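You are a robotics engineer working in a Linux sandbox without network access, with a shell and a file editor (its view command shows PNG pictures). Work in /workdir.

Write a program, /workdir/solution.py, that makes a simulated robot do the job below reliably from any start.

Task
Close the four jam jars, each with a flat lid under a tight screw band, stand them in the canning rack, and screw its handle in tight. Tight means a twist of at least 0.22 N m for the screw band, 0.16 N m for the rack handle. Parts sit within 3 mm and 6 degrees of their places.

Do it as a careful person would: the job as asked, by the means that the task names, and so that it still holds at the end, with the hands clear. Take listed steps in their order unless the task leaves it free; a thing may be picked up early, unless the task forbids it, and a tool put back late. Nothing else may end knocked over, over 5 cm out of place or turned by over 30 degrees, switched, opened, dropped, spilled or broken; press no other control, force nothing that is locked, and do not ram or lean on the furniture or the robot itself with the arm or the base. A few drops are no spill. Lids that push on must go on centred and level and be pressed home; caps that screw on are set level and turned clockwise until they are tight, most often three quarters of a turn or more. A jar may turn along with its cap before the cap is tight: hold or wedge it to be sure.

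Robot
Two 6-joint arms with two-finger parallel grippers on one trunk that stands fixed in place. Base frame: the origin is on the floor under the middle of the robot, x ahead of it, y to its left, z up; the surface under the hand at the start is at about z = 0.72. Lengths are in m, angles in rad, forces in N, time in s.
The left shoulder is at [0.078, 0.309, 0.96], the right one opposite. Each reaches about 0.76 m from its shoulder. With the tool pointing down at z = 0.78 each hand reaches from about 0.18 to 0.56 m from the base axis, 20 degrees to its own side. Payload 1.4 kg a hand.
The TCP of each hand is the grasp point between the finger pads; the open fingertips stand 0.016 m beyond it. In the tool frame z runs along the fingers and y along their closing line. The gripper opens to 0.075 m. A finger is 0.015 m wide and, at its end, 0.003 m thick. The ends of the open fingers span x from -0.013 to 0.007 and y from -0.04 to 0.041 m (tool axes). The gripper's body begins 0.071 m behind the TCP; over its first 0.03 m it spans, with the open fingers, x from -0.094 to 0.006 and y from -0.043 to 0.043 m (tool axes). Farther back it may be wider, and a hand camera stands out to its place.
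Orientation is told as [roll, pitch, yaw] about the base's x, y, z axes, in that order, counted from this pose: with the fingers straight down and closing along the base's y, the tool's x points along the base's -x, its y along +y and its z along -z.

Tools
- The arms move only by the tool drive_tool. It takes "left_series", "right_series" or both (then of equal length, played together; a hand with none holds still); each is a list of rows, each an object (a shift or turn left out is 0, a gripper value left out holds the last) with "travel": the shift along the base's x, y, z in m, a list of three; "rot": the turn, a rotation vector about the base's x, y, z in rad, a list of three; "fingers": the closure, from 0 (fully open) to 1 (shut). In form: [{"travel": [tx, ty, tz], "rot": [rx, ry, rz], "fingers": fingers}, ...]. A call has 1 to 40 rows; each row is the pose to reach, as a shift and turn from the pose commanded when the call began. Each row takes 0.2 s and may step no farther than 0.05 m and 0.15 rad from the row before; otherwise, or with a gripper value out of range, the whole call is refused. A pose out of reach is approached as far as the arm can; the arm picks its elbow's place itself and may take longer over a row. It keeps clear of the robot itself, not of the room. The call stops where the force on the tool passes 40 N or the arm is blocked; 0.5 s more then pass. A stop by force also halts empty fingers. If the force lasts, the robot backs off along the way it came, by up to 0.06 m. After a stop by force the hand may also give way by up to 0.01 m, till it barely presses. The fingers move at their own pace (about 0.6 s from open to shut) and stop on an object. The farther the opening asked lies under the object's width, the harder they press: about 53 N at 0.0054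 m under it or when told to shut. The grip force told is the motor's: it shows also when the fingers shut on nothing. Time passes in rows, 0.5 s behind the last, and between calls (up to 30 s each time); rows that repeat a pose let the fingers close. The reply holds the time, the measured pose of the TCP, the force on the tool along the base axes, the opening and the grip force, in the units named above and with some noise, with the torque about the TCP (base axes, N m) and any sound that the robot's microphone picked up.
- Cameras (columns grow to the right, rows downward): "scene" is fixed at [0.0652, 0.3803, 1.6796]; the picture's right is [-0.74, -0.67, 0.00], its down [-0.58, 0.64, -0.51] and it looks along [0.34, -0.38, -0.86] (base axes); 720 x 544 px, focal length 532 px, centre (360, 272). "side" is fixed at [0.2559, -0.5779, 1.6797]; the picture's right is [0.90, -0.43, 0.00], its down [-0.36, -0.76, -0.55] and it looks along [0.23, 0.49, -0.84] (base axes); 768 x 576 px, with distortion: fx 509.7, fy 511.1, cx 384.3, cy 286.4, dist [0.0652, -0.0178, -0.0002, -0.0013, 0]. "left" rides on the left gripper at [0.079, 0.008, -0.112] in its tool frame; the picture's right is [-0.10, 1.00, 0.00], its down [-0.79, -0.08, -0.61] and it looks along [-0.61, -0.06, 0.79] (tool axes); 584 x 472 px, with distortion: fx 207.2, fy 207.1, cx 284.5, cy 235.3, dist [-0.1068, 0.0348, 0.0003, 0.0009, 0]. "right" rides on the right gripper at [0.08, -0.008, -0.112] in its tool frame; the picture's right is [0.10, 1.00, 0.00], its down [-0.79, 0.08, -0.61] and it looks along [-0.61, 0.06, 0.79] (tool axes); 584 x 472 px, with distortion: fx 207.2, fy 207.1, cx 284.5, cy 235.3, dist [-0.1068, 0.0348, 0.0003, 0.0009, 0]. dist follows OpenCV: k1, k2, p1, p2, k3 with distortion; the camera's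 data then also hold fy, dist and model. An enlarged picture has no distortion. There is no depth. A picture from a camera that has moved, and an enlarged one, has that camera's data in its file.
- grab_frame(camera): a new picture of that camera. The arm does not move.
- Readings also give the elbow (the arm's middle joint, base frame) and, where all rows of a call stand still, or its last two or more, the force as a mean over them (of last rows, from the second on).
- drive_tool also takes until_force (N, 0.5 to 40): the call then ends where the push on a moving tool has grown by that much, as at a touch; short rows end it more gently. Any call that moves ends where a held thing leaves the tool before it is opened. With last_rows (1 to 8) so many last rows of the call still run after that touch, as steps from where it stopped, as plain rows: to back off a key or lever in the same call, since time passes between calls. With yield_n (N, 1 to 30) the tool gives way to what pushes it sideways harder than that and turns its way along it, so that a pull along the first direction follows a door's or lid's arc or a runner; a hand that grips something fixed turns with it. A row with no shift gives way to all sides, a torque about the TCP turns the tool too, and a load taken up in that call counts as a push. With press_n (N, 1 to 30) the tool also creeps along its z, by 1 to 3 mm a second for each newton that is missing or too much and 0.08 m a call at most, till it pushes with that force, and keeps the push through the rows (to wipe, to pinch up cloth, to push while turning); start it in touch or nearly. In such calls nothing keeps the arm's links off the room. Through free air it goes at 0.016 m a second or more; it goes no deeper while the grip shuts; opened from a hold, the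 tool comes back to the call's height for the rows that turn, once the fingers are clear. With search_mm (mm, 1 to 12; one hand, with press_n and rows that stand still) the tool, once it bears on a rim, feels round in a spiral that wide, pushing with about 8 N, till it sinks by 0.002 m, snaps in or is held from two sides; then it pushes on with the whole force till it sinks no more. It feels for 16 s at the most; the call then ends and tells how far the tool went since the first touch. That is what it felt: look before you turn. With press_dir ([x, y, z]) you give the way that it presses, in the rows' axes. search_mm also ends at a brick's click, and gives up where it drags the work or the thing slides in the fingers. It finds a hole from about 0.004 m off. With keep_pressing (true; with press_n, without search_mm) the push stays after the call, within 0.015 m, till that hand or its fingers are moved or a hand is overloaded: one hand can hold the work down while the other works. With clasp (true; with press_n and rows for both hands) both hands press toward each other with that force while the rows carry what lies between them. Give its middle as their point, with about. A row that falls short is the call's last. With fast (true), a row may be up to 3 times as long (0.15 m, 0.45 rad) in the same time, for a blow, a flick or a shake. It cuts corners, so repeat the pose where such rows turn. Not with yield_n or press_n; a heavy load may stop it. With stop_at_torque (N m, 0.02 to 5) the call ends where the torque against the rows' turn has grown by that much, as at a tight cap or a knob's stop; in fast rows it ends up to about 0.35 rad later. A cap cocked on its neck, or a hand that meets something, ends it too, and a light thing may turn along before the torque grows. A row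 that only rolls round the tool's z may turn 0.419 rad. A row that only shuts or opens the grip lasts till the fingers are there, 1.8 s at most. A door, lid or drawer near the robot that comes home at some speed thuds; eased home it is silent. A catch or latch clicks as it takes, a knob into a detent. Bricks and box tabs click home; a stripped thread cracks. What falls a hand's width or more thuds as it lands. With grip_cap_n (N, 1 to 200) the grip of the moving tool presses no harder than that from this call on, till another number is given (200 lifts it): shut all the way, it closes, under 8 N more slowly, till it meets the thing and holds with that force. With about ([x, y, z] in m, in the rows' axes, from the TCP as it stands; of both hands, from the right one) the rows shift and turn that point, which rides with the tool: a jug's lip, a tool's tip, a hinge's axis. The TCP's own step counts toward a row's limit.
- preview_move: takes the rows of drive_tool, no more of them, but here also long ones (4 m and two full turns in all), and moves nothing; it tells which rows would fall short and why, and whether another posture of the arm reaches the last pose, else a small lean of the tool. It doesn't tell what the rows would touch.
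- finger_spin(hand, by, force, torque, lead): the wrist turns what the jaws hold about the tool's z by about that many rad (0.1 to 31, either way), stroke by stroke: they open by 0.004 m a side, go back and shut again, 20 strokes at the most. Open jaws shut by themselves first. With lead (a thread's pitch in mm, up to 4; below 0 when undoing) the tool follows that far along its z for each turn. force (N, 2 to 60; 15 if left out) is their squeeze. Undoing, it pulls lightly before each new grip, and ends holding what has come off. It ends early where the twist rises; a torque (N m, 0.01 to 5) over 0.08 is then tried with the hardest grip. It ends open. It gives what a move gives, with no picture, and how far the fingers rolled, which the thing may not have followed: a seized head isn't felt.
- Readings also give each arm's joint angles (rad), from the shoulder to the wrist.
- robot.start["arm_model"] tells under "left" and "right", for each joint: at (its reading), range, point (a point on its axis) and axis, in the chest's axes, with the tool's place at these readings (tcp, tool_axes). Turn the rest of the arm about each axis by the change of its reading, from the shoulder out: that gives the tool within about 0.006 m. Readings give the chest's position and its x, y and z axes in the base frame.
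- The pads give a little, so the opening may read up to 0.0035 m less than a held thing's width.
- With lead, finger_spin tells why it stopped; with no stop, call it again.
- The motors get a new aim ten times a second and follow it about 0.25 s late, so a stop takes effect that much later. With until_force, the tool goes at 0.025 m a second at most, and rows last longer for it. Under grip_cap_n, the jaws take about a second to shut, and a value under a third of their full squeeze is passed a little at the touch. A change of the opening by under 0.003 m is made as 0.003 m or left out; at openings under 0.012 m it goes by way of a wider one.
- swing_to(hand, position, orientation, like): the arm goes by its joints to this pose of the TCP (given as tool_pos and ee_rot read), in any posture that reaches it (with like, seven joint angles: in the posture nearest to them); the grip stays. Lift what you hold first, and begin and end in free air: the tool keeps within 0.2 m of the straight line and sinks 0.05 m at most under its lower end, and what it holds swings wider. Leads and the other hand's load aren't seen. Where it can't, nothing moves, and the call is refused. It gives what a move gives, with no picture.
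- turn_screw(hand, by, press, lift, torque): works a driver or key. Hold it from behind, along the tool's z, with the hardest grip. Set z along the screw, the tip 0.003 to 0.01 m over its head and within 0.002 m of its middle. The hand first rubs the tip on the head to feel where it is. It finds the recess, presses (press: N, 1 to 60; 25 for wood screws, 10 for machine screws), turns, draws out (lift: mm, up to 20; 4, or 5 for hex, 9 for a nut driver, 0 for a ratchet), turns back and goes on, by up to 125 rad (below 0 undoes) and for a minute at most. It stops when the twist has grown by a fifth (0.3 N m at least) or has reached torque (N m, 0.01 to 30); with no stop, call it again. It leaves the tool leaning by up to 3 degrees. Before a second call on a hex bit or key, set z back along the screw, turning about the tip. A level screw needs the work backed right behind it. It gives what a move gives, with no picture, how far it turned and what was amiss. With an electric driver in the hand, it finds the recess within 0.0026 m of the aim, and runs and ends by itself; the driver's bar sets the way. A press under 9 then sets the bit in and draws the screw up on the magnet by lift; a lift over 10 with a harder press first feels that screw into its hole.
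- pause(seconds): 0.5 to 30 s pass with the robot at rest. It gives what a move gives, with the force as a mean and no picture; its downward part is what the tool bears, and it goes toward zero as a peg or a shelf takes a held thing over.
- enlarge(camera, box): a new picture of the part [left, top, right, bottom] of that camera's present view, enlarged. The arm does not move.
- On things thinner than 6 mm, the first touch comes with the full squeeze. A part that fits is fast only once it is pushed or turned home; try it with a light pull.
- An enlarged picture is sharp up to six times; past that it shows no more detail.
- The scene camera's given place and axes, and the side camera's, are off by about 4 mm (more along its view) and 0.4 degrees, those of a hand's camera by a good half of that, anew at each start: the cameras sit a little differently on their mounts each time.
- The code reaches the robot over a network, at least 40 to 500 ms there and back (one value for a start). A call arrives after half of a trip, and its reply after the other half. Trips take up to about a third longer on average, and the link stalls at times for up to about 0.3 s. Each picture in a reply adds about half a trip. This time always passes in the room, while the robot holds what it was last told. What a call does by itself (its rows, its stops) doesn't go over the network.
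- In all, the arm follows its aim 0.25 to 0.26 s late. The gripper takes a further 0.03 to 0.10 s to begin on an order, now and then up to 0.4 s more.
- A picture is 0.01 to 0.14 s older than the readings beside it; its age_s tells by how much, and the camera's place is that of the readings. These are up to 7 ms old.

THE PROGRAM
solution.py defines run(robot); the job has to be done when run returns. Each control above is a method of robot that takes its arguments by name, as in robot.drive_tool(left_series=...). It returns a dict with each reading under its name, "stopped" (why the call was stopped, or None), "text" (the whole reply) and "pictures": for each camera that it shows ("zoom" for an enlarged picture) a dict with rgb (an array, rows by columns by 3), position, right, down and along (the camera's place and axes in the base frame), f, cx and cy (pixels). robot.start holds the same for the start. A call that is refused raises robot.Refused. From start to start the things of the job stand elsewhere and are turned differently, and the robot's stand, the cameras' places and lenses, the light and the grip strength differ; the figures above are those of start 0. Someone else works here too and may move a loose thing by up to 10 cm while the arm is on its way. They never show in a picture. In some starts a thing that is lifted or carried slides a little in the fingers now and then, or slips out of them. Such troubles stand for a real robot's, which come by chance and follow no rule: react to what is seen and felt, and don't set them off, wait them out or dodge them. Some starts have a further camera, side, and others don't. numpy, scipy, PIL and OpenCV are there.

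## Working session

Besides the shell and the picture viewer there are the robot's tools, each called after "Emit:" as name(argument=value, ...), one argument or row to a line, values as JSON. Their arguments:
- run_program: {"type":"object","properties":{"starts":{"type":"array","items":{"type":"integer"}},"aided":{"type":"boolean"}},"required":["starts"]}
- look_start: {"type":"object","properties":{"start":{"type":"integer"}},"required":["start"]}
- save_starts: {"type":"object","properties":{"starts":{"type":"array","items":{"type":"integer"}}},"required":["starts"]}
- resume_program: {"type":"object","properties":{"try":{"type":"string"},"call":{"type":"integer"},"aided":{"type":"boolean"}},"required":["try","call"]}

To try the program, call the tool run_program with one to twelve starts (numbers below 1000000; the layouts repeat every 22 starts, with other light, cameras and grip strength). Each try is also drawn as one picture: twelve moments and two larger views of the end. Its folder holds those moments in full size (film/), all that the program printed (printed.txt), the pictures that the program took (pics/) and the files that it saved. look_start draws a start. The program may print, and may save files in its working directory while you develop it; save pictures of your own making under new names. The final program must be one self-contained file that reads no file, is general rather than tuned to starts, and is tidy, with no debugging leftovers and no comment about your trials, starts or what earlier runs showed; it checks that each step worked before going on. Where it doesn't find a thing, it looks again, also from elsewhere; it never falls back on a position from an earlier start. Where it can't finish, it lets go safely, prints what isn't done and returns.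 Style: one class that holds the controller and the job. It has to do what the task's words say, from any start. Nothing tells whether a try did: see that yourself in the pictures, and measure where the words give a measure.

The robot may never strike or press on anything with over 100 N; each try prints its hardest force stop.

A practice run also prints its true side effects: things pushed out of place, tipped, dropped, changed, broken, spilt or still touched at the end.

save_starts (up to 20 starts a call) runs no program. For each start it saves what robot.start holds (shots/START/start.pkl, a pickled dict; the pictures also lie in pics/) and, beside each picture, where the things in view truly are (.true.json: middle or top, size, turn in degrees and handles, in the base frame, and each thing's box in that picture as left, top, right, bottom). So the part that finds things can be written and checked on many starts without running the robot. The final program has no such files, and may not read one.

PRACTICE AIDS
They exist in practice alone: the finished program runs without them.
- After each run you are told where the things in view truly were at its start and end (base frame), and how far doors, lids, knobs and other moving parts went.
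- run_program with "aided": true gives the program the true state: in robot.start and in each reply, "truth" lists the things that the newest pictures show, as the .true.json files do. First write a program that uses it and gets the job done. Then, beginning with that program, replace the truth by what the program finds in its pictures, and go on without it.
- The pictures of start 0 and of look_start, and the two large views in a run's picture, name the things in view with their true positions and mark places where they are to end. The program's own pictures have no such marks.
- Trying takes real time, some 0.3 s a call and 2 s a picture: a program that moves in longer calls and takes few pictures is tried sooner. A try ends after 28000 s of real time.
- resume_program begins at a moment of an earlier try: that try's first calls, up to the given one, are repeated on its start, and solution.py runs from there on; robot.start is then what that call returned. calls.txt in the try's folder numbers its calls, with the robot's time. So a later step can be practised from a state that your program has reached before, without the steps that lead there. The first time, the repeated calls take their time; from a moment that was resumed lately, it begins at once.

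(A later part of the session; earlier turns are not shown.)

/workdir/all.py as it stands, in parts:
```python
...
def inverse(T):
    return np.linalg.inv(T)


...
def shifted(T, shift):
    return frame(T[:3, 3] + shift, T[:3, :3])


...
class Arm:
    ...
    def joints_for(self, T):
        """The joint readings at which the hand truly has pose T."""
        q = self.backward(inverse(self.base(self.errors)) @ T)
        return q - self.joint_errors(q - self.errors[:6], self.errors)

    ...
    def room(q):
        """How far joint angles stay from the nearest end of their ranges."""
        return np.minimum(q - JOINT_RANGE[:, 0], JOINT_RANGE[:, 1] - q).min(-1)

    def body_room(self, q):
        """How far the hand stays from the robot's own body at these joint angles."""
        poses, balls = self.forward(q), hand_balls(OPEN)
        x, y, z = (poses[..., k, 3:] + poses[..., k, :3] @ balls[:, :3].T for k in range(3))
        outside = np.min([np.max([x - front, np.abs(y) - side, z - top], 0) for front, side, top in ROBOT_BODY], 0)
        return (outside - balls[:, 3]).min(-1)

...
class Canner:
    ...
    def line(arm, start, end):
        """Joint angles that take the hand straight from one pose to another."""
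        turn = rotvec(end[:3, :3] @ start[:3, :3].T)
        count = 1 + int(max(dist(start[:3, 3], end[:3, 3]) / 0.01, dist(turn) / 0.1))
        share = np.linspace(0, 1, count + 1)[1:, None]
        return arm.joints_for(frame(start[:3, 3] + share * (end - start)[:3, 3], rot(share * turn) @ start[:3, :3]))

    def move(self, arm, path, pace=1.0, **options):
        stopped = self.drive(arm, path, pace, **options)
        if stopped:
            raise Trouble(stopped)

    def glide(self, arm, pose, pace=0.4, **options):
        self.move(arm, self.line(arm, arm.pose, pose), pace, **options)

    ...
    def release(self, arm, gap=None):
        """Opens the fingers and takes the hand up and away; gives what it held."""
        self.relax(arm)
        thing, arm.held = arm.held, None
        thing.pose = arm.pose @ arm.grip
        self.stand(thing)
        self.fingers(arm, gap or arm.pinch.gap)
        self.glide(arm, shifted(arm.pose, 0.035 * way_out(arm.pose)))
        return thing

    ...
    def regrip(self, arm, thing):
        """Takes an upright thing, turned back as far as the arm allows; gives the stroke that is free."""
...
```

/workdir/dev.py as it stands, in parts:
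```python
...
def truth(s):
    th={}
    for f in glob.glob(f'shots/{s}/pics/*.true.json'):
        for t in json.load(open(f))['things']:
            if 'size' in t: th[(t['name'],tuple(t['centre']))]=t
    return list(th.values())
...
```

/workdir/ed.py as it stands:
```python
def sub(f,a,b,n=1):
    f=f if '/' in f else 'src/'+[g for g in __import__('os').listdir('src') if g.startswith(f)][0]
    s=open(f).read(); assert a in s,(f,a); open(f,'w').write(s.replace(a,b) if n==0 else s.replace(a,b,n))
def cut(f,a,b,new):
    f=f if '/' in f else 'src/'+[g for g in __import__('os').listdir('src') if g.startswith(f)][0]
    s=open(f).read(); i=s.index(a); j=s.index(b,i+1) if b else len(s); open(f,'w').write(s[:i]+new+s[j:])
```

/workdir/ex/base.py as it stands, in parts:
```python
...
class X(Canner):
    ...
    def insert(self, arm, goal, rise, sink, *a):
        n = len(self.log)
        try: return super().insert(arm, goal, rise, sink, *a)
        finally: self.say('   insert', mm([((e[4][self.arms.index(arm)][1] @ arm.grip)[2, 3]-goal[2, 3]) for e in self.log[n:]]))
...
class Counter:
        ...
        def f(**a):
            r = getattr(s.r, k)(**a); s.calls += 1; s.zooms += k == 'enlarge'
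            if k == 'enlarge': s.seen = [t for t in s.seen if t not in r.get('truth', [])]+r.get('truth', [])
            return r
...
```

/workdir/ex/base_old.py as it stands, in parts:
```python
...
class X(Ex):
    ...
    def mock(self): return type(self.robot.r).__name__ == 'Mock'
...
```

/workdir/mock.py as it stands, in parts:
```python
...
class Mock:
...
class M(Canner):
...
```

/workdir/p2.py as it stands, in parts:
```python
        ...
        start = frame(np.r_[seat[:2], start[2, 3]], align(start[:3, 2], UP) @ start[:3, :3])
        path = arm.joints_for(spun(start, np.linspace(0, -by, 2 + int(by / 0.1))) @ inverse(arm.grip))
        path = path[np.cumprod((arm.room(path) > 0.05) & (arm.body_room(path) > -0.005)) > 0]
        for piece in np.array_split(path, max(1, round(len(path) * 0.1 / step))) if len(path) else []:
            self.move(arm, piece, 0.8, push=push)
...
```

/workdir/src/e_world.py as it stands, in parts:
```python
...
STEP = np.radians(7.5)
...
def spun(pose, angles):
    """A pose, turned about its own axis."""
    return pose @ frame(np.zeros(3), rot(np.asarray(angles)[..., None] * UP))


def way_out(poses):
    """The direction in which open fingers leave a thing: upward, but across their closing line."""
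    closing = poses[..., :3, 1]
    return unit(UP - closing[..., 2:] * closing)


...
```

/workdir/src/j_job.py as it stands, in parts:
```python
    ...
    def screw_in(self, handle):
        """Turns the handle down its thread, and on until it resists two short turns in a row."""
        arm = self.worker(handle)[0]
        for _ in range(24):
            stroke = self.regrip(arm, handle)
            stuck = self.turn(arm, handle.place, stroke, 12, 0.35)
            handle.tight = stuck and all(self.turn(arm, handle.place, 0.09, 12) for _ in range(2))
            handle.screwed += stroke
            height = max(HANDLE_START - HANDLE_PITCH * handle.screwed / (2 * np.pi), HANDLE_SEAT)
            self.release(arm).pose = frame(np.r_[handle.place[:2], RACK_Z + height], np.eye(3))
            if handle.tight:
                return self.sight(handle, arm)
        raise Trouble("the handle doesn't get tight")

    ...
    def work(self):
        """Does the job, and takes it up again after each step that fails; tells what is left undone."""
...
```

```bash
cd /workdir; cat src/d_arm.py; cat ex/base.py ex/go.py b.sh
```

```text
# ---------------------------------------------------------------- the arms

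OPEN = 0.075
DOWN = np.diag([-1.0, 1.0, -1.0])
UPPER_ARM, FOREARM, FOREARM_BEND, WRIST = 0.264, 0.25224, 0.2402, 0.074
WRIST_TO_TCP = np.array([0.044, 0.0, 0.1662])
JOINT_RANGE = np.array([[-1.4, 1.4], [-1.536, 2.059], [0.4, 3.054], [-1.536, 1.536], [0.035, 3.107],
                        [-2.059, 2.059]])
JOINT_DRAG = np.radians([0.15, 0.8, 0.3, 0.45, 0.4, 0.2])
JOINT_STIFFNESS = np.array([80.0, 80.0, 80.0, 10.0, 10.0, 10.0])
CREEPING = np.array([0, 0, 0, 1, 1, 1])
JOINT_PLAY = np.radians([0.14, 0.05, 0.01, 0.01, 0.07, 0.05])
# the robot's own beam, trunk and arm posts: how far they reach to the front, the sides and the top
ROBOT_BODY = ((0.178, 0.5, 0.86), (0.165, 0.13, 2.0), (0.125, 0.37, 1.1))


def closure(gap):
    return float(np.clip(1 - gap / OPEN, 0, 1))


def hand_turn(bearing, tilt, spin=0.0):
    """The hand's axes when it points down, spun about itself and then tilted toward a bearing."""
    return euler("ZYZ", bearing, -tilt, spin) @ DOWN


def hand_balls(gap):
    """Balls (x, y, z, radius) that fill the fingers, the palm, the wrist and the camera."""
    rungs = ((14.5, -3.5, 3), (8, -11, 4), (0, -19, 5.5), (-10, -28, 7), (-20, -37, 10), (-33, -60, 16),
             (-46, -84, 22))
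    balls = [(x, side * (500 * gap + thick / 2), z, thick / 2) for z, back, thick in rungs
             for x in np.linspace(back, 6 - thick / 2, 3) for side in (-1, 1)]
    balls += [(x, y, -63, 12) for x in (-83, -44, -5) for y in (-45, -15, 15, 45)]
    balls += [(-44, 0, -100, 30), (-44, 0, -135, 30), (-44, 0, -166, 40), (45, 0, -115, 12), (88, 0, -119, 17)]
    return np.array(balls) / 1000


def box(*spans):
    return np.stack(np.meshgrid(*spans), -1).reshape(-1, 3)


def hand_hulls(gap):
    """The corners of the two fingers, the palm, the wrist and the camera's bracket."""
    finger = np.vstack([box((back, 7.5), (-0.7, thick), z)
                        for z, back, thick in ((17, -6, 4), (-20, -44, 11), (-46, -96, 24))]) + [0, 500 * gap, 0]
    return [hull / 1000 for hull in (finger, finger * [1, -1, 1], box((-96, 7), (-66, 66), (-50, -75)),
                                     box((-80, -8), (-40, 40), (-75, -210)), box((-10, 110), (-28, 28), (-95, -145)))]


class Arm:
    """One arm's kinematics, and how its true pose differs from what its motors tell.

    The errors are the joints' zero points, the shoulder's place and lean, the camera's place
    and lean on the hand, and the links' sag; they are estimated from sightings of the rack.
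    """

    USUAL = np.r_[np.zeros(9), np.radians([0, -1, 0]), np.zeros(6), np.radians([0.4, 0.5, -0.2, 0.2, 0.5, 0.45])]
    DOUBT = np.r_[np.radians([1.5, 1, 1, 3, 2.5, 3]), 0.015, 0.012, 0.004, np.radians([0.25, 0.3, 0.1]),
                  0.003, 0.002, 0.003, np.radians([0.2] * 3), np.radians([0.1, 0.4, 0.4, 0.1, 0.15, 0.1])]

    extent = 0.2

    def __init__(self, name, side):
        self.name, self.side = name, side
        self.shoulder = np.array([0.06, 0.3 * side, 0.96])
        self.usual, self.doubt, self.errors = self.USUAL.copy(), self.DOUBT.copy(), self.USUAL.copy()
        self.sightings, self.ready = [], False
        self.joints, self.play, self.gap = None, np.zeros(6), OPEN
        self.command, self.bend, self.unsure = None, np.zeros(6), np.full(6, 0.5)
        self.held, self.pinch, self.grip = None, None, None

    def forward(self, q):
        """The pose that the readings tell at joint angles q."""
        swing, shoulder, elbow, wrist, tip, roll = np.moveaxis(q, -1, 0)
        forearm, lean = shoulder + elbow - FOREARM_BEND, np.pi - shoulder - elbow - wrist
        out = 0.02 + UPPER_ARM * np.sin(shoulder) + FOREARM * np.sin(forearm) + WRIST * np.sin(lean)
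        up = UPPER_ARM * np.cos(shoulder) + FOREARM * np.cos(forearm) - WRIST * np.cos(lean)
        R = euler("ZYX", -self.side * swing, -lean, self.side * (tip - np.pi / 2))
        R = R @ rot(self.side * roll[..., None] * UP) @ DOWN
        wrist_place = out[..., None] * heading(-self.side * swing) + up[..., None] * UP
        return frame(self.shoulder + wrist_place + R @ WRIST_TO_TCP, R)

    def backward(self, T):
        """The joint angles at which the readings tell pose T; the elbow is straight if it is too far."""
        x, z = T[..., :3, 0], T[..., :3, 2]
        wrist_place = T[..., :3, 3] - T[..., :3, :3] @ WRIST_TO_TCP - self.shoulder
        bearing = np.arctan2(wrist_place[..., 1], wrist_place[..., 0])
        outward, across = heading(bearing), heading(bearing + np.pi / 2)
        aside = np.sum(z * across, -1)
        link = unit(z - aside[..., None] * across)
        joint = wrist_place - WRIST * link
        out, up = np.sum(joint * outward, -1) - 0.02, joint[..., 2]
        bend = np.arccos(np.clip((out ** 2 + up ** 2 - UPPER_ARM ** 2 - FOREARM ** 2)
                                 / (2 * UPPER_ARM * FOREARM), -1, 1))
        shoulder = np.arctan2(out, up) - np.arctan2(FOREARM * np.sin(bend), UPPER_ARM + FOREARM * np.cos(bend))
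        lean = np.arctan2(np.sum(link * outward, -1), -link[..., 2])
        pivot = np.cross(link, across)
        roll = np.arctan2(np.sum(x * np.cross(z, pivot), -1), -np.sum(x * pivot, -1))
        elbow = bend + FOREARM_BEND
        return np.stack([-self.side * bearing, shoulder, elbow, np.pi - lean - shoulder - elbow,
                         np.pi / 2 + self.side * np.arcsin(np.clip(aside, -1, 1)), self.side * roll], -1)

    def joint_errors(self, q, errors):
        _, shoulder, elbow, wrist, tip, _ = np.moveaxis(q, -1, 0)
        forearm, lean = np.sin(shoulder + elbow - FOREARM_BEND), np.sin(shoulder + elbow + wrist)
        k, zero = errors[18:], 0 * lean
        return errors[:6] + np.stack([zero, k[0] * np.sin(shoulder) + k[1] * forearm,
                                      k[2] * forearm + k[3] * lean, k[4] * lean, k[5] * np.cos(tip), zero], -1)

    def base(self, errors):
        R = rot(errors[9:12])
        return frame(errors[6:9] + self.shoulder - R @ self.shoulder, R)

    def pose_at(self, q, errors=None):
        """The hand's true pose at joint readings q."""
        errors = self.errors if errors is None else errors
        return self.base(errors) @ self.forward(q + self.joint_errors(q, errors))

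    def joints_for(self, T):
        """The joint readings at which the hand truly has pose T."""
        q = self.backward(inverse(self.base(self.errors)) @ T)
        return q - self.joint_errors(q - self.errors[:6], self.errors)

    def mount(self, errors=None):
        errors = self.errors if errors is None else errors
        return frame(errors[12:15], rot(errors[15:18]))

    @staticmethod
    def room(q):
        """How far joint angles stay from the nearest end of their ranges."""
        return np.minimum(q - JOINT_RANGE[:, 0], JOINT_RANGE[:, 1] - q).min(-1)

    def body_room(self, q):
        """How far the hand stays from the robot's own body at these joint angles."""
        poses, balls = self.forward(q), hand_balls(OPEN)
        x, y, z = (poses[..., k, 3:] + poses[..., k, :3] @ balls[:, :3].T for k in range(3))
        outside = np.min([np.max([x - front, np.abs(y) - side, z - top], 0) for front, side, top in ROBOT_BODY], 0)
        return (outside - balls[:, 3]).min(-1)

    @property
    def pose(self):
        return self.pose_at(self.joints + self.play)

    @property
    def place(self):
        return self.pose[:3, 3]

    def distance(self, points):
        """How far points lie outside the hand."""
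        balls = hand_balls(self.gap)
        local = carry(inverse(self.pose), points)
        squares = np.sum(local ** 2, -1)[..., None] - 2 * local @ balls[:, :3].T + np.sum(balls[:, :3] ** 2, 1)
        return (np.sqrt(np.abs(squares)) - balls[:, 3]).min(-1)

    def hulls(self):
        """The corners of the convex pieces of the hand and then of the links."""
        swing, shoulder, elbow = self.joints[:3]
        angles = np.array([np.pi / 2, shoulder, shoulder + elbow - FOREARM_BEND])[:, None]
        links = np.sin(angles) * heading(-self.side * swing) + np.cos(angles) * UP
        joints = self.shoulder + np.cumsum(links * [[0.02], [UPPER_ARM], [FOREARM]], 0)
        joints = np.vstack([joints, carry(self.pose, -WRIST_TO_TCP)])[:, None] + box(*[(-0.045, 0.045)] * 3)
        return [carry(self.pose, hull) for hull in hand_hulls(self.gap)] + list(np.hstack([joints[:-1], joints[1:]]))

    def bearing(self, place):
        return float(np.arctan2(place[1] - self.shoulder[1], place[0] - self.shoulder[0]))

    def read(self, reply):
        turn = euler("xyz", *reply[self.name + "_ee_rot"])
        joints = self.backward(frame(reply[self.name + "_tool_pos"], turn @ DOWN))
        if self.joints is not None:
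            self.play = np.clip(self.play - (joints - self.joints), -JOINT_PLAY, JOINT_PLAY)
        self.joints, self.gap = joints, reply[self.name + "_finger_gap"]
        self.force = np.array(reply[self.name + "_ft_force"])
        self.torque = np.array(reply[self.name + "_ft_torque"])

    def leads(self, path):
        """How far the command has to be ahead along a path of joint angles to make up for friction."""
        lead, leads = np.clip(self.command - self.joints - self.bend, -2 * JOINT_DRAG, 2 * JOINT_DRAG), []
        for step in np.diff(path, axis=0, prepend=[self.joints]):
            way = np.sign(step)
            lead = lead + way * np.clip(JOINT_DRAG - way * lead, 0, 8 * np.abs(step))
            leads.append(lead)
        return np.array(leads)

    def bends(self, q, push, twist):
        """How far the command has to be ahead of the soft joints to push down and to twist what is held."""
        if not push and not twist:
            return np.zeros_like(q)
        poses = self.pose_at(q[..., None, :] + 1e-4 * np.eye(7, 6))
        heights = poses[..., 2, :] @ [0, 0, 0.01, 1]
        work = push * (heights[..., 6:] - heights[..., :6])
        if twist:
            turns = rotvec(poses[..., 6:, :3, :3].swapaxes(-1, -2) @ poses[..., :6, :3, :3])
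            work = work - twist * turns @ self.grip[:3, 2]
        return work / 1e-4 / JOINT_STIFFNESS

    def trim(self, sliding, lead):
        """Corrects the tracked command after a free move: on average the joints rest a lead behind it."""
        self.command = self.command + sliding * self.unsure * (self.joints + lead - self.command)
        self.unsure = np.where(sliding, np.maximum(self.unsure / (1 + self.unsure), 0.08), self.unsure)

    def calibrate(self):
        """Fits the errors to the sightings; gives how far each of them is then still off."""
        joints, seen, truly = (np.array(a) for a in zip(*self.sightings))

        def misses(errors):
            found = self.pose_at(joints, errors) @ self.mount(errors) @ seen
            turn = rotvec(found[:, :3, :3] @ truly[:, :3, :3].transpose(0, 2, 1))
            return np.hstack([(found[:, :3, 3] - truly[:, :3, 3]) / 0.0006, turn / np.radians(0.1)])

        best = least_squares(lambda x: np.r_[misses(self.usual + x * self.doubt).ravel(), x],
                             (self.errors - self.usual) / self.doubt)
        self.errors = self.usual + best.x * self.doubt
        return np.abs(misses(self.errors)).max(1)


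import pickle, time, traceback
_match = Thing.match
def _m(self, *a, **k):
    r = _match(self, *a, **k); Thing.last = max(getattr(Thing, 'last', 0), r[1]); return r
Thing.match = _m
def mm(v): return ' '.join('%.1f' % x for x in np.asarray(v)*1e3)
class X(Canner):
    """The real program, with a log of what it sees beside the truth."""
    def __init__(self, robot):
        self.log, self.data, self.shots, self.f, self.notes = [], [], [], open('log.txt', 'w'), []
        super().__init__(Counter(robot))
    off = np.zeros(3)
    def say(self, *a): print(self.robot.calls, *a, file=self.f, flush=True)
    def note(self, s): self.say('!!', s); self.notes.append('%d %s' % (self.robot.calls, s))
    def call(self, control, **a):
        r = super().call(control, **a); self.clock = r['clock']
        self.log.append((control, {k: v for k, v in a.items() if 'series' not in k}, r['stopped'], r['text'], [(x.joints.copy(), x.pose, x.force, x.torque, x.gap, x.command) for x in self.arms], self.robot.calls))
        if r['stopped']: self.say('   stop', r['stopped'][:70])
        return r
    def look(self, source, place, size, bare=False):
        v = super().look(source, place, size, bare)
        if v: self.shots.append(dict(index=self.robot.zooms-1, call=self.robot.calls, pose=v.pose, name=getattr(source, 'name', source), hulls=[h for a in self.arms for h in a.hulls()[:3 if a is source else None]]))
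        return v
    def tr(self, kind, place):
        k = 'canning' if kind == 'rack' else kind; T = [t for t in self.robot.seen if 'size' in t and k in t['name'] and ('board' in t['name']) == (k == 'board')]
        return min(T, key=lambda t: dist(t['centre'], place)) if T else None
    def versus(self, th, pose):
        t = self.tr(th.kind, pose[:3, 3])
        if not t: return '?'
        d = pose[:3, 3]-t['centre']-self.off; s = 'err ' + mm(d[:2] if th.kind in ('rack', 'board') else d)
        if t['tilt'] or pose[2, 2] < .9995: s += ' tilt %.0f/%d' % (np.degrees(between(pose[:3, 2], UP)), t['tilt'])
        for k in ('lid', 'band')[:th.stage] if th.kind == 'jar' else ('jar',) if th.kind in ('lid', 'band') else ('rack',) if th.kind == 'handle' else ():
            o = self.tr(k, t['centre'])
            if o and dist(o['centre'], t['centre']) < .08: s += ' | %s %s' % (k, mm(np.subtract(o['centre'], t['centre']))) + ' t%d' % o['tilt']*(o['tilt'] > 0)
        return s
    def record(self, tag, th, arm, guess):
        others = [(o.kind, o.stage, self.pose_of(o)) for o in self.things if o is not th]
        self.data.append(dict(tag=tag, kind=th and th.kind, stage=th and th.stage, views=self.shots, tool=arm and arm.pose, gap=arm and arm.gap, held=arm and arm.held and (arm.held.kind, arm.grip), guess=guess, found=th and self.pose_of(th), cap=th and th.cap, others=others, T=self.robot.seen, call=self.robot.calls))
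    def fresh(self): self.shots, self.robot.seen, Thing.last = [], [], 0
    def sight(self, th, arm):
        self.fresh(); g = th.pose
        try: super().sight(th, arm)
        finally: self.record('sight', th, arm, g); self.say('   sight', th.kind, th.stage or '', '%.1f' % Thing.last, 'v%d' % len(self.shots), 'moved', mm(th.place-g[:3, 3]), 'cap %.1f' % (th.cap*1e3)*(th.stage == 2), self.versus(th, th.pose))
    def check_grip(self, arm):
        self.fresh(); g = arm.grip; th = arm.held
        try: super().check_grip(arm)
        finally: self.record('held', th, arm, arm.pose @ g); self.say('   grip', th.kind, th.stage or '', '%.1f' % Thing.last, 'slid', mm((arm.grip-g)[:3, 3]), '%.1fdeg' % np.degrees(between(g[:3, 2], arm.grip[:3, 2])), self.versus(th, arm.pose @ arm.grip))
    def survey(self):
        self.fresh(); t0 = time.process_time(); old = list(self.things); super().survey(); self.record('survey', None, None, None)
        self.say('survey', len(self.shots), 'views %ds' % (time.process_time()-t0), 'missing', [self.missing(k) for k in LOOSE])
        off = self.off[:2]
        for th in self.things:
            t = self.tr(th.kind, th.place)
            if th.kind != 'board' and th not in old or t and dist(t['centre'][:2]+off, th.place[:2]) > .008: self.say('   ', 'new' if th not in old else 'old', th.kind, th.stage or '', th.place.round(3), self.versus(th, self.pose_of(th)))
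    def prepare(self):
        self.fresh(); super().prepare(); self.say('prepared', self.versus(self.rack, self.rack.pose), [(len(a.sightings), a.calibrate().max().round(1)) for a in self.arms]); t = self.tr('rack', self.rack.place); self.off = (self.rack.place-t['centre'])*[1, 1, 0] if t else self.off
    def strain(self, arm, twist):
        P = arm.pose; T = super().strain(arm, twist); o = self.other(arm); ax = (arm.pose @ arm.grip)[:3, 2]
        self.say('   strain %.0fdeg %.2f %.2f' % (np.degrees(rotvec(arm.pose[:3, :3] @ P[:3, :3].T) @ ax), T, o.torque @ ax)); return T
    def lag(self, arm, q):
        r = Canner.lag(arm, q); self.lags.append('%.1f' % np.degrees(r)); return r
    def turn(self, arm, seat, by, *a):
        P = arm.pose; self.lags = []; r = super().turn(arm, seat, by, *a); self.say('   turn %.0f' % np.degrees(by), r, 'tilt %.0f' % np.degrees(between(P[:3, 2], -UP)), ' '.join(self.lags), 'T %.2f' % arm.torque[2]); return r
    def gauge(self, arm):
        self.fresh(); g = arm.grip; th = arm.held
        try: super().gauge(arm)
        finally:
            self.record('gauge', th, arm, arm.pose @ g); H, R, P = self.tr('handle', arm.place), self.tr('rack', arm.place), arm.pose @ arm.grip
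            self.say('   gauge v%d' % len(self.shots), 'foot moved', mm(carry(P, th.foot)-carry(arm.pose @ g, th.foot)), 'tilt %.1f/%s' % (np.degrees(between(P[:3, 2], UP)), H and H['tilt']), 'relerr', H and R and mm(P[:3, 3]-self.rack.place*[1, 1, 0]-H['centre']+np.multiply(R['centre'], [1, 1, 0])))
    def thread(self, arm, jar):
        n = self.robot.calls
        try: super().thread(arm, jar)
        finally: self.say('   thread %d calls' % (self.robot.calls-n), mm((arm.pose @ arm.grip)[:3, 3]-jar.place))
    def grasp(self, arm, th, hand):
        try: super().grasp(arm, th, hand)
        finally: self.say('   grasp', arm.name, th.kind, th.place.round(3), 'gap %.1f' % (arm.gap*1e3), 'lean %.0f' % np.degrees(between(hand[:3, 2], -UP)), 'to axis %.0f' % np.degrees(np.arctan2(*-(inverse(hand) @ th.pose)[[0, 2], 2])))
    def insert(self, arm, goal, rise, sink, *a):
        n = len(self.log)
        try: return super().insert(arm, goal, rise, sink, *a)
        finally: self.say('   insert', mm([((e[4][self.arms.index(arm)][1] @ arm.grip)[2, 3]-goal[2, 3]) for e in self.log[n:]]))
    def next_step(self):
        self.checkpoint(); self.say('step', self.clock, [(j.stage+j.tight) for j in self.parts('jar')])
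        try: super().next_step()
        except Trouble as e: self.note('%s @%s' % (str(e)[:50], '/'.join(f.name for f in traceback.extract_tb(e.__traceback__)[2:] if f.name not in ('move', 'glide'))[:60])); raise
    def save(self):
        pickle.dump(dict(log=self.log), open('state.pkl', 'wb')); pickle.dump(self.data, open('data.pkl', 'wb'))
    def checkpoint(self, name=None):
        pickle.dump(dict(calls=self.robot.calls, arms=[{**a.__dict__, 'pinch': a.pinch and tuple(a.pinch), 'held': a.held and self.things.index(a.held)} for a in self.arms], scene=self.scene, off=self.off,
            things=[t.__dict__ for t in self.things], cameras={k: {**c, 'rgb': np.zeros(c['rgb'].shape[:2]+(0,))} for k, c in self.cameras.items()}), open('ck_%s.pkl' % (name or '%04d' % self.robot.calls), 'wb'))
    def restore(self, path):
        d = pickle.load(open(path, 'rb')); self.cameras = d['cameras']; self.off = d.get('off', self.off); self.scene = d['scene'] if 'scene' in d else d['fixed']['scene'] @ camera_pose(self.cameras['scene']); self.things = [Thing(None, None) for t in d['things']]; self.robot.calls = d['calls']; self.clock = 0
        for t, v in zip(self.things, d['things']):
            t.__dict__.update(v)
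            if t.stage == 3: t.stage, t.tight, t.cap = BANDED, True, BAND_SEAT
        self.rack = self.parts('rack')[0]; self.arms = [Arm('left', 1), Arm('right', -1)]
        for a, v in zip(self.arms, d['arms']):
            a.__dict__.update(v); a.pinch = a.pinch and Pinch(*a.pinch); a.held = None if a.held is None else self.things[a.held]; a.ready = True
    def go(self):
        import io, contextlib
        try:
            with contextlib.redirect_stdout(io.StringIO()) as out: left = self.work()
            print('LEFT', left, 'calls', self.robot.calls, 'cpu %d' % time.process_time(), 'troubles', out.getvalue().count('\n'), '; '.join(n.split('@')[0] for n in self.notes[:6]))
        finally: self.save()

class Counter:
    def __init__(s, robot): s.r = robot; s.calls = s.zooms = 0; s.seen = []; s.start = robot.start if 'left' in robot.start.get('pictures', {}) else pickle.load(open('/workdir/shots/0/start.pkl', 'rb')); s.Refused = robot.Refused
    def __getattr__(s, k):
        def f(**a):
            r = getattr(s.r, k)(**a); s.calls += 1; s.zooms += k == 'enlarge'
            if k == 'enlarge': s.seen = [t for t in s.seen if t not in r.get('truth', [])]+r.get('truth', [])
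            return r
        return f

def run(robot): X(robot).go()
#!/bin/bash
cd /workdir; cat src/*.py ex/base.py ex/$1.py > solution.py; python3 -c "import solution"
```

```bash
cd /workdir; cat mock.py; cat hl.sh lg2.py
```

```text
# kinematic stand-in for the robot: catches crashes and refused calls; no pictures
import sys,numpy as np,importlib,dev
import solution as S
class Refused(Exception): pass
class Mock:
    Refused=Refused; mock=True
    def __init__(s,n):
        s.start=dev.start(n); s.T={}
        for k in (n,n%22,n%22+22):
            if k<40:
                for t in dev.truth(k):
                    if not any(o['name']==t['name'] and S.dist(o['centre'],t['centre'])<.02 for o in s.T.values()): s.T[len(s.T)]=t
        s.arm={h:S.Arm(h,d) for h,d in(('left',1),('right',-1))}; s.P={}; s.gap={}; s.held={}; s.clock=0; s.n=0
        for h,a in s.arm.items(): a.read(s.start); s.P[h]=a.forward(a.joints); s.gap[h]=.075
    def bend(s,h):
        f=sys._getframe(2)
        while f and 'bends' not in f.f_locals: f=f.f_back
        return f.f_locals['bends'][-1] if f else s.b.get(h,0)
    b={}
    def true(s,h): a=s.arm[h]; return a.pose_at(a.backward(s.P[h]))
    def reply(s,stopped=None):
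        r=dict(stopped=stopped,text='',clock=s.clock,pictures={}); s.n+=1
        for h,P in s.P.items():
            r.update({h+'_tool_pos':P[:3,3],h+'_ee_rot':S.Rotation.from_matrix(P[:3,:3]@S.DOWN).as_euler('xyz'),h+'_finger_gap':s.gap[h],h+'_ft_force':[0.,0,0],h+'_ft_torque':[0.,0,0],h+'_gripper_force':0})
        return r
    def drive_tool(s,left_series=None,right_series=None,**o):
        for h,rows in(('left',left_series),('right',right_series)):
            if not rows: continue
            assert 1<=len(rows)<=40; P0=s.P[h]; prev=P0; a=s.arm[h]; q=a.backward(P0); s.cmd=getattr(s,'cmd',{}); C0=s.cmd.get(h,P0); prev=C0
            for r in rows:
                C=S.frame(C0[:3,3]+r.get('travel',0),S.rot(r.get('rot',[0.,0,0]))@C0[:3,:3])
                if S.dist(C[:3,3],prev[:3,3])>.05 or S.dist(S.rotvec(C[:3,:3]@prev[:3,:3].T))>.15: raise Refused('step')
                prev=C; c=a.backward(C)
                if a.room(c)<0: print('OUT OF REACH',c.round(2))
                c=c-s.bend(h); q=np.clip(q,c-S.JOINT_DRAG,c+S.JOINT_DRAG); s.P[h]=a.forward(q); s.clock+=.2
                if 'fingers' in r: s.gap[h]=.075*(1-r['fingers']) or s.width
            s.b={**s.b,h:(lambda: s.bend(h))()}; s.cmd[h]=C; s.clock+=.5
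        return s.reply()
    def pause(s,seconds): return s.reply()
    def grab_frame(s,camera): return dict(s.reply(),truth=[dict(t,centre=list(t['centre'])) for t in s.T.values()])
    def enlarge(s,camera,box):
        p=dict(s.start['pictures'][camera]); return dict(pictures={'zoom':p})
from solution import *
class M(Canner):
    def T(s): return s.robot.grab_frame('scene')['truth']
    def conv(s,t):
        k='board' if 'board' in t['name'] else 'rack' if 'canning' in t['name'] else [k for k in LOOSE if k in t['name']][0]
        p=np.array(t['centre'],float); y=np.radians(t['yaw'])
        if k=='board': p[2]=.728; y+=np.pi/2
        if k=='rack': p[2]=RACK_Z
        for (x0,y0),b in {(.708,-.469):185,(.575,-.563):220,(.714,.245):5,(.757,-.403):-2,(.631,-.427):43,(.543,-.515):-78,(.732,.141):8,(.613,-.533):-95,(.536,-.419):-25}.items():
            if dist(p[:2],(x0,y0))<.004: y=np.radians(b+90)
        p[0]+=s.DX
        return Thing(k,frame(p,rot(y*UP) if t['tilt']<2 else rot(np.radians(t['tilt'])*heading(np.float64(y)))))
    def prepare(s):
        s.things=[s.conv(t) for t in s.T()]; s.rack=s.parts('rack')[0]
        for t in s.things:
            if t.kind in LOOSE and t.axis[2]<.999 and (t.kind=='band' or s.edge):
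                b=min(s.parts('board'),key=lambda b:dist(b.place,t.place)); d=unit((t.place-b.place)*[1,1,0]); t.pose=frame(t.place,rot(between(t.axis,UP)*np.cross(UP,d)))
        for a in s.arms: a.ready=True
    edge=False; DX=float(__import__("os").environ.get("DX",0))
    def survey(s):
        for b in s.parts('board'): s.glance(min(s.arms,key=lambda a:dist(a.shoulder,b.place)),b.place)
    def look(s,*a,**k): pass
    def sight(s,th,arm):
        if th.kind in('lid','band'):
            for j in s.parts('jar'):
                if dist(j.place[:2],th.place[:2])<.01 and th.place[2]>.78: th.pose=frame(j.place+(.033 if th.kind=='lid' else .036)*UP,np.eye(3))
        if th.screwed>BAND_TURN: th.cap=BAND_SEAT
    def check_grip(s,arm): pass
    def strain(s,*a): super().strain(*a); return 1
    def gauge(s,arm):
        L=Thing.locate; F=Thing.follow; Thing.locate=lambda *a: True; Thing.follow=lambda t,p,*a:(p,2); s.look_at=lambda *a: type('V',(),dict(pose=np.eye(4)))(); t=s.travel; s.eyes=[]
        s.travel=lambda a,p,*k:(s.eyes.append((p@a.eye)[:3,3]-carry(arm.pose@arm.grip,arm.held.foot)),t(a,p,*k))
        super().gauge(arm); s.travel=t; Thing.locate=L; Thing.follow=F
        print(arm.name,'gauge',[(round(np.degrees(np.arctan2(e[1],e[0]))),round(np.degrees(np.arcsin(unit(e)[2]))),round(dist(e),2)) for e in s.eyes[:-1]],end=' ')
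    def turn(s,arm,*a,**o):
        super().turn(arm,*a,**o); s.h=getattr(s,'h',0)+(arm.held.kind=='handle'); arm.held.kind=='handle' and s.h==1 and print('stroke %.0f'%np.degrees(a[1]),end=' '); return s.h>1
    def grasp(s,arm,th,hand):
        e=endwise(inverse(th.pose)@hand); s.robot.width=th.pinch.length if e else th.pinch.width; super().grasp(arm,th,hand)
        if s.V: print(arm.name[0],th.kind+'END'*int(e),th.place.round(2),'lean%.0f'%np.degrees(between(hand[:3,2],-UP)),end='; ')
    def tighten(s,*a): s.robot.width=.055; super().tighten(*a)
    V=False
if __name__=='__main__':
    import os,time; os.chdir('/workdir'); M.V='v' in sys.argv; M.edge='e' in sys.argv
    for n in [a for a in sys.argv[1:] if a.isdigit()]: t0=time.time(); m=Mock(int(n)); c=M(m); print('== mock',n,c.work(),'calls',m.n,'clock',round(m.clock),'cpu %d'%(time.time()-t0),flush=True)
#!/bin/bash
# handle part of a log: hl.sh RUN lines
f=$(ls -d runs/*$1)/log.txt; n=$(grep -n "sight handle\|no handle\|handle isn't seen" $f | head -1 | cut -d: -f1); echo "== $1"; tail -n +$n $f | head -${2:-30} | cut -c1-150 | sed 's/   */ /g'
# lg2.py RUN arm from to : readings by call number
import sys,glob,pickle,numpy as np
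r=glob.glob('/workdir/runs/*'+sys.argv[1])[-1]; L=pickle.load(open(r+'/state.pkl','rb'))['log']; a=int(sys.argv[2]=='right')
np.set_printoptions(precision=1,suppress=True,linewidth=170)
for c,o,st,text,arms,n in L:
    if int(sys.argv[3])<=n<=int(sys.argv[4]):
        q,P,F,T,g,cmd=arms[a]; snd=[l for l in text.split('\n') if 'sound' in l.lower() or 'hear' in l.lower()]
        print(n,c[:5],P[:3,3]*1e3,'z',P[:3,2].round(2).tolist(),'F',F,'T',T.round(2).tolist(),'gap %.1f'%(g*1e3),(st or '')[:40],snd[0][:80] if snd else '')
```

```bash
cd /workdir; export OMP_NUM_THREADS=1; cat > /tmp/m5.py <<'E'
import sys; sys.path.insert(0,'/workdir')
import mock, traceback, builtins, numpy as np
p=builtins.print
seen=set()
def pr(*a,**k):
    if a and a[0]=='OUT OF REACH':
        st='/'.join(f.name for f in traceback.extract_stack()[3:-3])
        if st not in seen: seen.add(st); p(st,a[1])
    else: p(*a,**k)
builtins.print=pr
for n in (5,15,19):
    m=mock.Mock(n); c=mock.M(m); print('==',n,c.work()); seen.clear()
E
python3 /tmp/m5.py
```

```text
right gauge [(108, 32, 0.26), (179, 32, 0.3)] stroke 112 screw_in/release/glide/move/drive [0.64 1.34 0.35 1.21 2.3  1.14]
fingers [0.64 1.37 0.24 1.28 2.3  1.14]
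rise/move/drive [0.64 1.35 0.24 1.28 2.29 1.14]
== 5 []
right gauge [(173, 31, 0.28), (92, 31, 0.28)] stroke 127 screw_in/release/glide/move/drive [0.61 1.33 0.39 1.38 2.21 1.41]
fingers [0.61 1.31 0.25 1.5  2.21 1.41]
rise/move/drive [0.61 1.3  0.28 1.48 2.21 1.42]
== 15 []
right gauge [(165, 31, 0.32), (77, 35, 0.3)] stroke 158 screw_in/release/glide/move/drive [0.53 1.25 0.42 1.54 1.96 1.63]
fingers [0.53 1.32 0.24 1.64 1.95 1.64]
rise/move/drive [0.54 1.28 0.27 1.63 1.95 1.64]
== 19 []
```

```bash
cd /workdir; export OMP_NUM_THREADS=1; python3 - <<'E'
from ed import *
sub('i_pick','''        self.glide(arm, shifted(arm.pose, 0.035 * way_out(arm.pose)))
        return thing''','''        self.move(arm, arm.feasible(self.line(arm, arm.pose, shifted(arm.pose, 0.035 * way_out(arm.pose)))), 0.4)
        return thing''')
sub('i_pick','''        path = arm.joints_for(spun(start, np.linspace(0, -by, 2 + int(by / 0.1))) @ inverse(arm.grip))
        path = path[np.cumprod((arm.room(path) > 0.05) & (arm.body_room(path) > -0.005)) > 0]
        for piece in np.array_split(path, max(1, round(len(path) * 0.1 / step))) if len(path) else []:''','''        path = arm.feasible(arm.joints_for(spun(start, np.linspace(0, -by, 2 + int(by / 0.1))) @ inverse(arm.grip)))
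        for piece in np.array_split(path, max(1, round(len(path) * 0.1 / step))):''')
sub('d_arm','''    @property
    def pose(self):''','''    def feasible(self, path):
        """As much of a path of joint angles as the arm can follow from where it is."""
        able = np.cumprod((self.room(path) > 0.04) & (self.body_room(path) > -0.005)) > 0
        return path[able] if able.any() else self.joints[None]

    @property
    def pose(self):''')
sub('j_job','''            stroke = self.regrip(arm, handle)
            stuck''','''            stroke = self.regrip(arm, handle) - STEP
            stuck''')
E
./b.sh go; python3 /tmp/m5.py; grep -n '!!' runs/028_*/log.txt | sed 's/runs.028_start//; s/.log.txt//' | cut -c1-150
```

```text
right gauge [(108, 32, 0.26), (179, 32, 0.3)] stroke 105 == 5 []
right gauge [(173, 31, 0.28), (92, 31, 0.28)] stroke 120 == 15 []
right gauge [(165, 31, 0.32), (77, 35, 0.3)] stroke 150 == 19 []
100:128:466 !! a jar isn't seen @steps_left
100:131:505 !! a jar isn't seen @steps_left
100:134:540 !! a jar isn't seen @steps_left
100:138:566 !! no jar is within reach @bench/fetch
100:142:571 !! no jar is within reach @bench/fetch
100:146:576 !! no jar is within reach @bench/fetch
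100:150:581 !! no jar is within reach @bench/fetch
101:27:142 !! the jar isn't where it should be @bench/fetch/take/sight/sight
102:37:117 !! no room to put the jar @bench/fetch/put/bring
102:82:257 !! the lid isn't where it was @cover/fetch/take
102:217:758 !! the handle isn't where it should be @mount/sight/sight
102:222:775 !! the handle isn't where it should be @mount/fetch/take/sight/sight
102:225:811 !! the handle isn't seen @steps_left
102:228:841 !! the handle isn't seen @steps_left
102:231:872 !! the handle isn't seen @steps_left
102:235:903 !! no handle is within reach @mount/fetch
102:239:908 !! no handle is within reach @mount/fetch
105:34:98 !! the fingers missed the jar @bench/fetch/take/grasp/grasp
105:40:111 !! the fingers missed the jar @bench/fetch/take/grasp/grasp
105:47:123 !! the fingers missed the jar @bench/fetch/take/grasp/grasp
105:54:136 !! the fingers missed the jar @bench/fetch/take/grasp/grasp
105:61:150 !! the fingers missed the jar @bench/fetch/take/grasp/grasp
105:68:162 !! the fingers missed the jar @bench/fetch/take/grasp/grasp
105:75:174 !! the fingers missed the jar @bench/fetch/take/grasp/grasp
88:347:1452 !! the handle doesn't get tight @screw_in
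88:357:1473 !! the rack isn't where it was @mount/bring
89:49:153 !! the band isn't where it should be @cover/fetch/take/sight/sight
89:202:644 !! no handle is within reach @mount/fetch
89:206:652 !! no handle is within reach @mount/fetch
89:219:683 !! the rack isn't where it should be @mount/bring/sight/sight
89:225:697 !! the rack isn't where it should be @mount/bring/sight/sight
89:231:711 !! the rack isn't where it should be @mount/bring/sight/sight
89:237:725 !! the rack isn't where it should be @mount/bring/sight/sight
89:243:738 !! the rack isn't where it should be @mount/bring/sight/sight
90:39:136 !! stopped in row 6 (left hand): the held thing left  @bench/put/bring/travel
90:113:393 !! the fingers missed the lid @cover/fetch/take/grasp/grasp
90:154:539 !! the lid doesn't sit on its jar @cover
90:229:805 !! the handle isn't where it should be @mount/sight/sight
90:241:847 !! the handle isn't where it should be @mount/fetch/take/sight/sight
90:244:879 !! the handle isn't seen @steps_left
90:247:911 !! the handle isn't seen @steps_left
90:250:943 !! the handle isn't seen @steps_left
90:253:975 !! the handle isn't seen @steps_left
90:256:1007 !! the handle isn't seen @steps_left
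92:138:492 !! no jar is within reach @bench/fetch
92:141:502 !! no jar is within reach @bench/fetch
92:145:511 !! the jar isn't where it should be @bench/fetch/take/sight/sight
92:150:549 !! the jar isn't where it was @bench/fetch/take
92:155:559 !! the jar isn't where it was @bench/fetch/take
92:165:589 !! the hand fell short of its pose @bench/fetch/take/grasp/grasp/settle
93:37:110 !! the jar isn't where it was @bench/fetch/take
93:76:227 !! stopped in row 5 (right hand): the held thing left @screw_on/tighten/travel
93:348:1110 !! the handle doesn't get tight @screw_in
93:355:1130 !! the rack isn't where it was @mount/bring
95:198:679 !! the right camera faces away @mount/bring/sight/sight/look_at/look/look
95:204:691 !! the right camera faces away @mount/bring/sight/sight/look_at/look/look
95:210:703 !! the right camera faces away @mount/bring/sight/sight/look_at/look/look
95:216:715 !! the right camera faces away @mount/bring/sight/sight/look_at/look/look
95:222:725 !! the right camera faces away @mount/bring/sight/sight/look_at/look/look
95:228:736 !! the right camera faces away @mount/bring/sight/sight/look_at/look/look
95:234:747 !! the right camera faces away @mount/bring/sight/sight/look_at/look/look
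96:38:138 !! the jar isn't where it should be @bench/fetch/take/sight/sight
96:44:155 !! the jar isn't where it was @bench/fetch/take
96:48:167 !! the jar isn't where it was @bench/fetch/take
96:52:180 !! the jar isn't where it should be @bench/fetch/take/sight/sight
96:362:1446 !! the handle doesn't get tight @screw_in
97:196:664 !! the rack isn't where it should be @mount/bring/sight/sight
97:202:675 !! the rack isn't where it should be @mount/bring/sight/sight
97:208:686 !! the rack isn't where it should be @mount/bring/sight/sight
97:214:697 !! the rack isn't where it should be @mount/bring/sight/sight
97:220:708 !! the rack isn't where it should be @mount/bring/sight/sight
97:226:719 !! the rack isn't where it should be @mount/bring/sight/sight
97:232:730 !! the rack isn't where it should be @mount/bring/sight/sight
```

```bash
cd /workdir; sed -n 1,50p runs/028_start105/log.txt | cut -c1-170; python3 lg2.py 028_start105 right 88 100; python3 - <<'E'
import dev
for t in dev.truth(17):
    if 'jar' in t['name'] or 'board' in t['name'] or 'box' in t['name']: print({k:v for k,v in t.items() if k!='box'})
E
```

```text
52 prepared err -4.3 -6.0 [(8, np.float64(1.5)), (8, np.float64(2.3))]
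65 survey 7 views 31s missing [0, 0, 0, 0]
65     new jar  [ 0.653 -0.264  0.769] err 0.5 -0.9 0.0
65     new jar  [0.437 0.322 0.769] err -1.4 -0.9 0.0
65     new jar  [ 0.382 -0.227  0.753] err -270.8 35.8 -15.6 tilt 78/0
65     new jar  [0.727 0.134 0.748] err -0.3 -0.6 0.6 tilt 90/90
65     new band  [0.366 0.08  0.727] err 0.1 0.5 0.0
65     new band  [0.453 0.237 0.743] err -1.0 -0.7 -0.2
65     new band  [ 0.428 -0.383  0.742] err 1.0 -1.9 -1.5
65     new band  [ 0.39  -0.3    0.734] err 1.1 -1.3 -2.4 tilt 19/19
65     new lid  [0.534 0.157 0.747] err -1.2 0.5 -0.3
65     new pedestal  [0.534 0.157 0.747] ?
65     new lid  [0.535 0.237 0.747] err -1.7 -0.3 -0.2
65     new pedestal  [0.535 0.237 0.747] ?
65     new lid  [ 0.546 -0.275  0.745] err 0.1 -1.3 -1.7
65     new pedestal  [ 0.546 -0.275  0.745] ?
65     new lid  [ 0.546 -0.355  0.746] err 0.3 -1.1 -1.3
65     new pedestal  [ 0.546 -0.355  0.746] ?
65     new handle  [ 0.534 -0.426  0.747] err 2.3 -1.3 -2.1 tilt 85/85
65 step 170.6 [0, 0, 0, 0]
67    sight jar  2.0 v1 moved 0.2 0.4 1.0  err -1.2 -0.5 1.0
70    grasp left jar [0.437 0.323 0.77 ] gap 55.0 lean 0 to axis -0
72    grip jar  1.9 slid -0.3 0.5 1.1 1.3deg err -0.2 0.1 0.5 tilt 2/1
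77    sight jar  1.8 v1 moved -0.2 -0.1 0.9  err -0.6 -0.9 0.9
77 step 230.2 [0, 0, 0, 0]
80    sight jar  1.9 v1 moved -0.8 0.2 -0.0  err -0.4 -0.7 -0.0
83    grasp right jar [ 0.652 -0.264  0.769] gap 54.5 lean 38 to axis 38
85    grip jar  1.6 slid 0.2 -0.1 7.6 11.9deg err 2.8 0.8 -7.0 tilt 13/1
90    sight jar  1.3 v1 moved 4.5 2.4 -0.9  err -0.0 -3.4 -0.9
90 step 268.0 [0, 0, 0, 0]
92    sight jar  1.5 v1 moved -1.9 -21.1 0.0  err 69.3 124.6 0.4 tilt 78/0
94    sight jar  1.4 v1 moved -0.9 -1.3 0.1  err 68.4 123.3 0.5 tilt 77/0
98    grasp right jar [ 0.379 -0.25   0.754] gap 0.0 lean 24 to axis 53
98 !! the fingers missed the jar @bench/fetch/take/grasp/grasp
106 survey 3 views 2s missing [0, 0, 0, 0]
106     old jar  [ 0.379 -0.25   0.754] err 68.4 123.3 0.5 tilt 77/0
106 step 299.8 [0, 0, 0, 0]
108    sight jar  1.5 v1 moved 0.2 -2.2 -0.0  err 68.6 121.1 0.5 tilt 76/0
111    grasp right jar [ 0.379 -0.252  0.753] gap 0.0 lean 23 to axis 53
111 !! the fingers missed the jar @bench/fetch/take/grasp/grasp
119 survey 3 views 2s missing [0, 0, 0, 0]
119     old jar  [ 0.379 -0.252  0.753] err 68.6 121.1 0.5 tilt 76/0
119     old band  [ 0.39  -0.3    0.734] err 6.1 6.7 -1.4 tilt 19/17
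119 step 329.5 [0, 0, 0, 0]
121    sight jar  1.5 v1 moved -0.1 -2.7 -1.9  err 68.5 118.4 -1.4 tilt 75/0
123    grasp right jar [ 0.379 -0.255  0.752] gap 0.0 lean 22 to axis 53
123 !! the fingers missed the jar @bench/fetch/take/grasp/grasp
131 survey 3 views 2s missing [0, 0, 0, 0]
131     old jar  [ 0.379 -0.255  0.752] err 68.5 118.4 -1.4 tilt 75/0
131     old band  [ 0.39  -0.3    0.734] err 8.1 -10.3 6.6 tilt 19/0
88 drive [ 298.8 -388.5  763.5] z [0.44, 0.6, -0.66] F [-0.3  0.6  0.4] T [-0.02, 0.01, -0.02] gap 74.5  
89 drive [ 300.2 -389.   799.1] z [0.45, 0.6, -0.66] F [-0.3 -0.1 -0.2] T [0.04, 0.0, 0.02] gap 74.5  
91 drive [ 387.9 -228.8  801.4] z [-0.44, 0.04, -0.9] F [-1.1 -0.7  1.7] T [0.02, 0.04, 0.03] gap 74.5  
93 drive [ 386.  -249.3  800.5] z [-0.43, 0.03, -0.9] F [1.2 0.5 1.5] T [0.02, 0.02, 0.0] gap 74.5  
95 drive [ 383.5 -249.8  759.4] z [-0.42, 0.03, -0.91] F [-1.7  0.2  0.2] T [0.03, 0.03, 0.01] gap 74.5  
96 drive [ 386.4 -249.4  758.5] z [-0.41, 0.03, -0.91] F [-0.6 -0.2  0.1] T [-0.01, -0.01, 0.0] gap 74.5  
97 drive [ 385.6 -249.7  758.6] z [-0.41, 0.03, -0.91] F [ 1.2 -0.7 -0.7] T [0.02, 0.02, 0.01] gap 74.5  
98 drive [ 385.7 -249.9  758.9] z [-0.41, 0.03, -0.91] F [ 1.  0. -1.] T [0.0, 0.01, -0.01] gap 0.0  
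99 pause [ 385.8 -249.9  759. ] z [-0.41, 0.03, -0.91] F [ 0.9 -0.1 -0.6] T [0.0, -0.02, 0.03] gap 0.0  
100 pause [ 385.6 -249.9  758.7] z [-0.41, 0.03, -0.91] F [ 1.8  0.  -1.5] T [0.02, 0.01, 0.0] gap 0.0  
{'name': 'strawberry jam jar', 'centre': [0.732, 0.141, 0.747], 'size': [0.056, 0.056, 0.066], 'yaw': 87.0, 'tilt': 90, 'foot_top_z': [0.709, 0.786]}
{'name': 'strawberry jam jar', 'centre': [0.443, 0.329, 0.769], 'size': [0.056, 0.056, 0.066], 'yaw': 39.0, 'tilt': 0, 'foot_top_z': [0.736, 0.802]}
{'name': 'strawberry jam jar', 'centre': [0.657, -0.257, 0.769], 'size': [0.056, 0.056, 0.066], 'yaw': -25.0, 'tilt': 0, 'foot_top_z': [0.736, 0.802]}
{'name': 'strawberry jam jar', 'centre': [0.613, -0.533, 0.747], 'size': [0.056, 0.056, 0.066], 'yaw': 177.0, 'tilt': 90, 'foot_top_z': [0.715, 0.78]}
{'name': 'jam jar board', 'centre': [0.546, 0.238, 0.732], 'size': [0.27, 0.28, 0.025], 'yaw': -91.0, 'tilt': 0, 'foot_top_z': [0.72, 0.745]}
{'name': 'jam jar board', 'centre': [0.555, -0.343, 0.733], 'size': [0.27, 0.28, 0.027], 'yaw': -90.0, 'tilt': 0, 'foot_top_z': [0.72, 0.747]}
```

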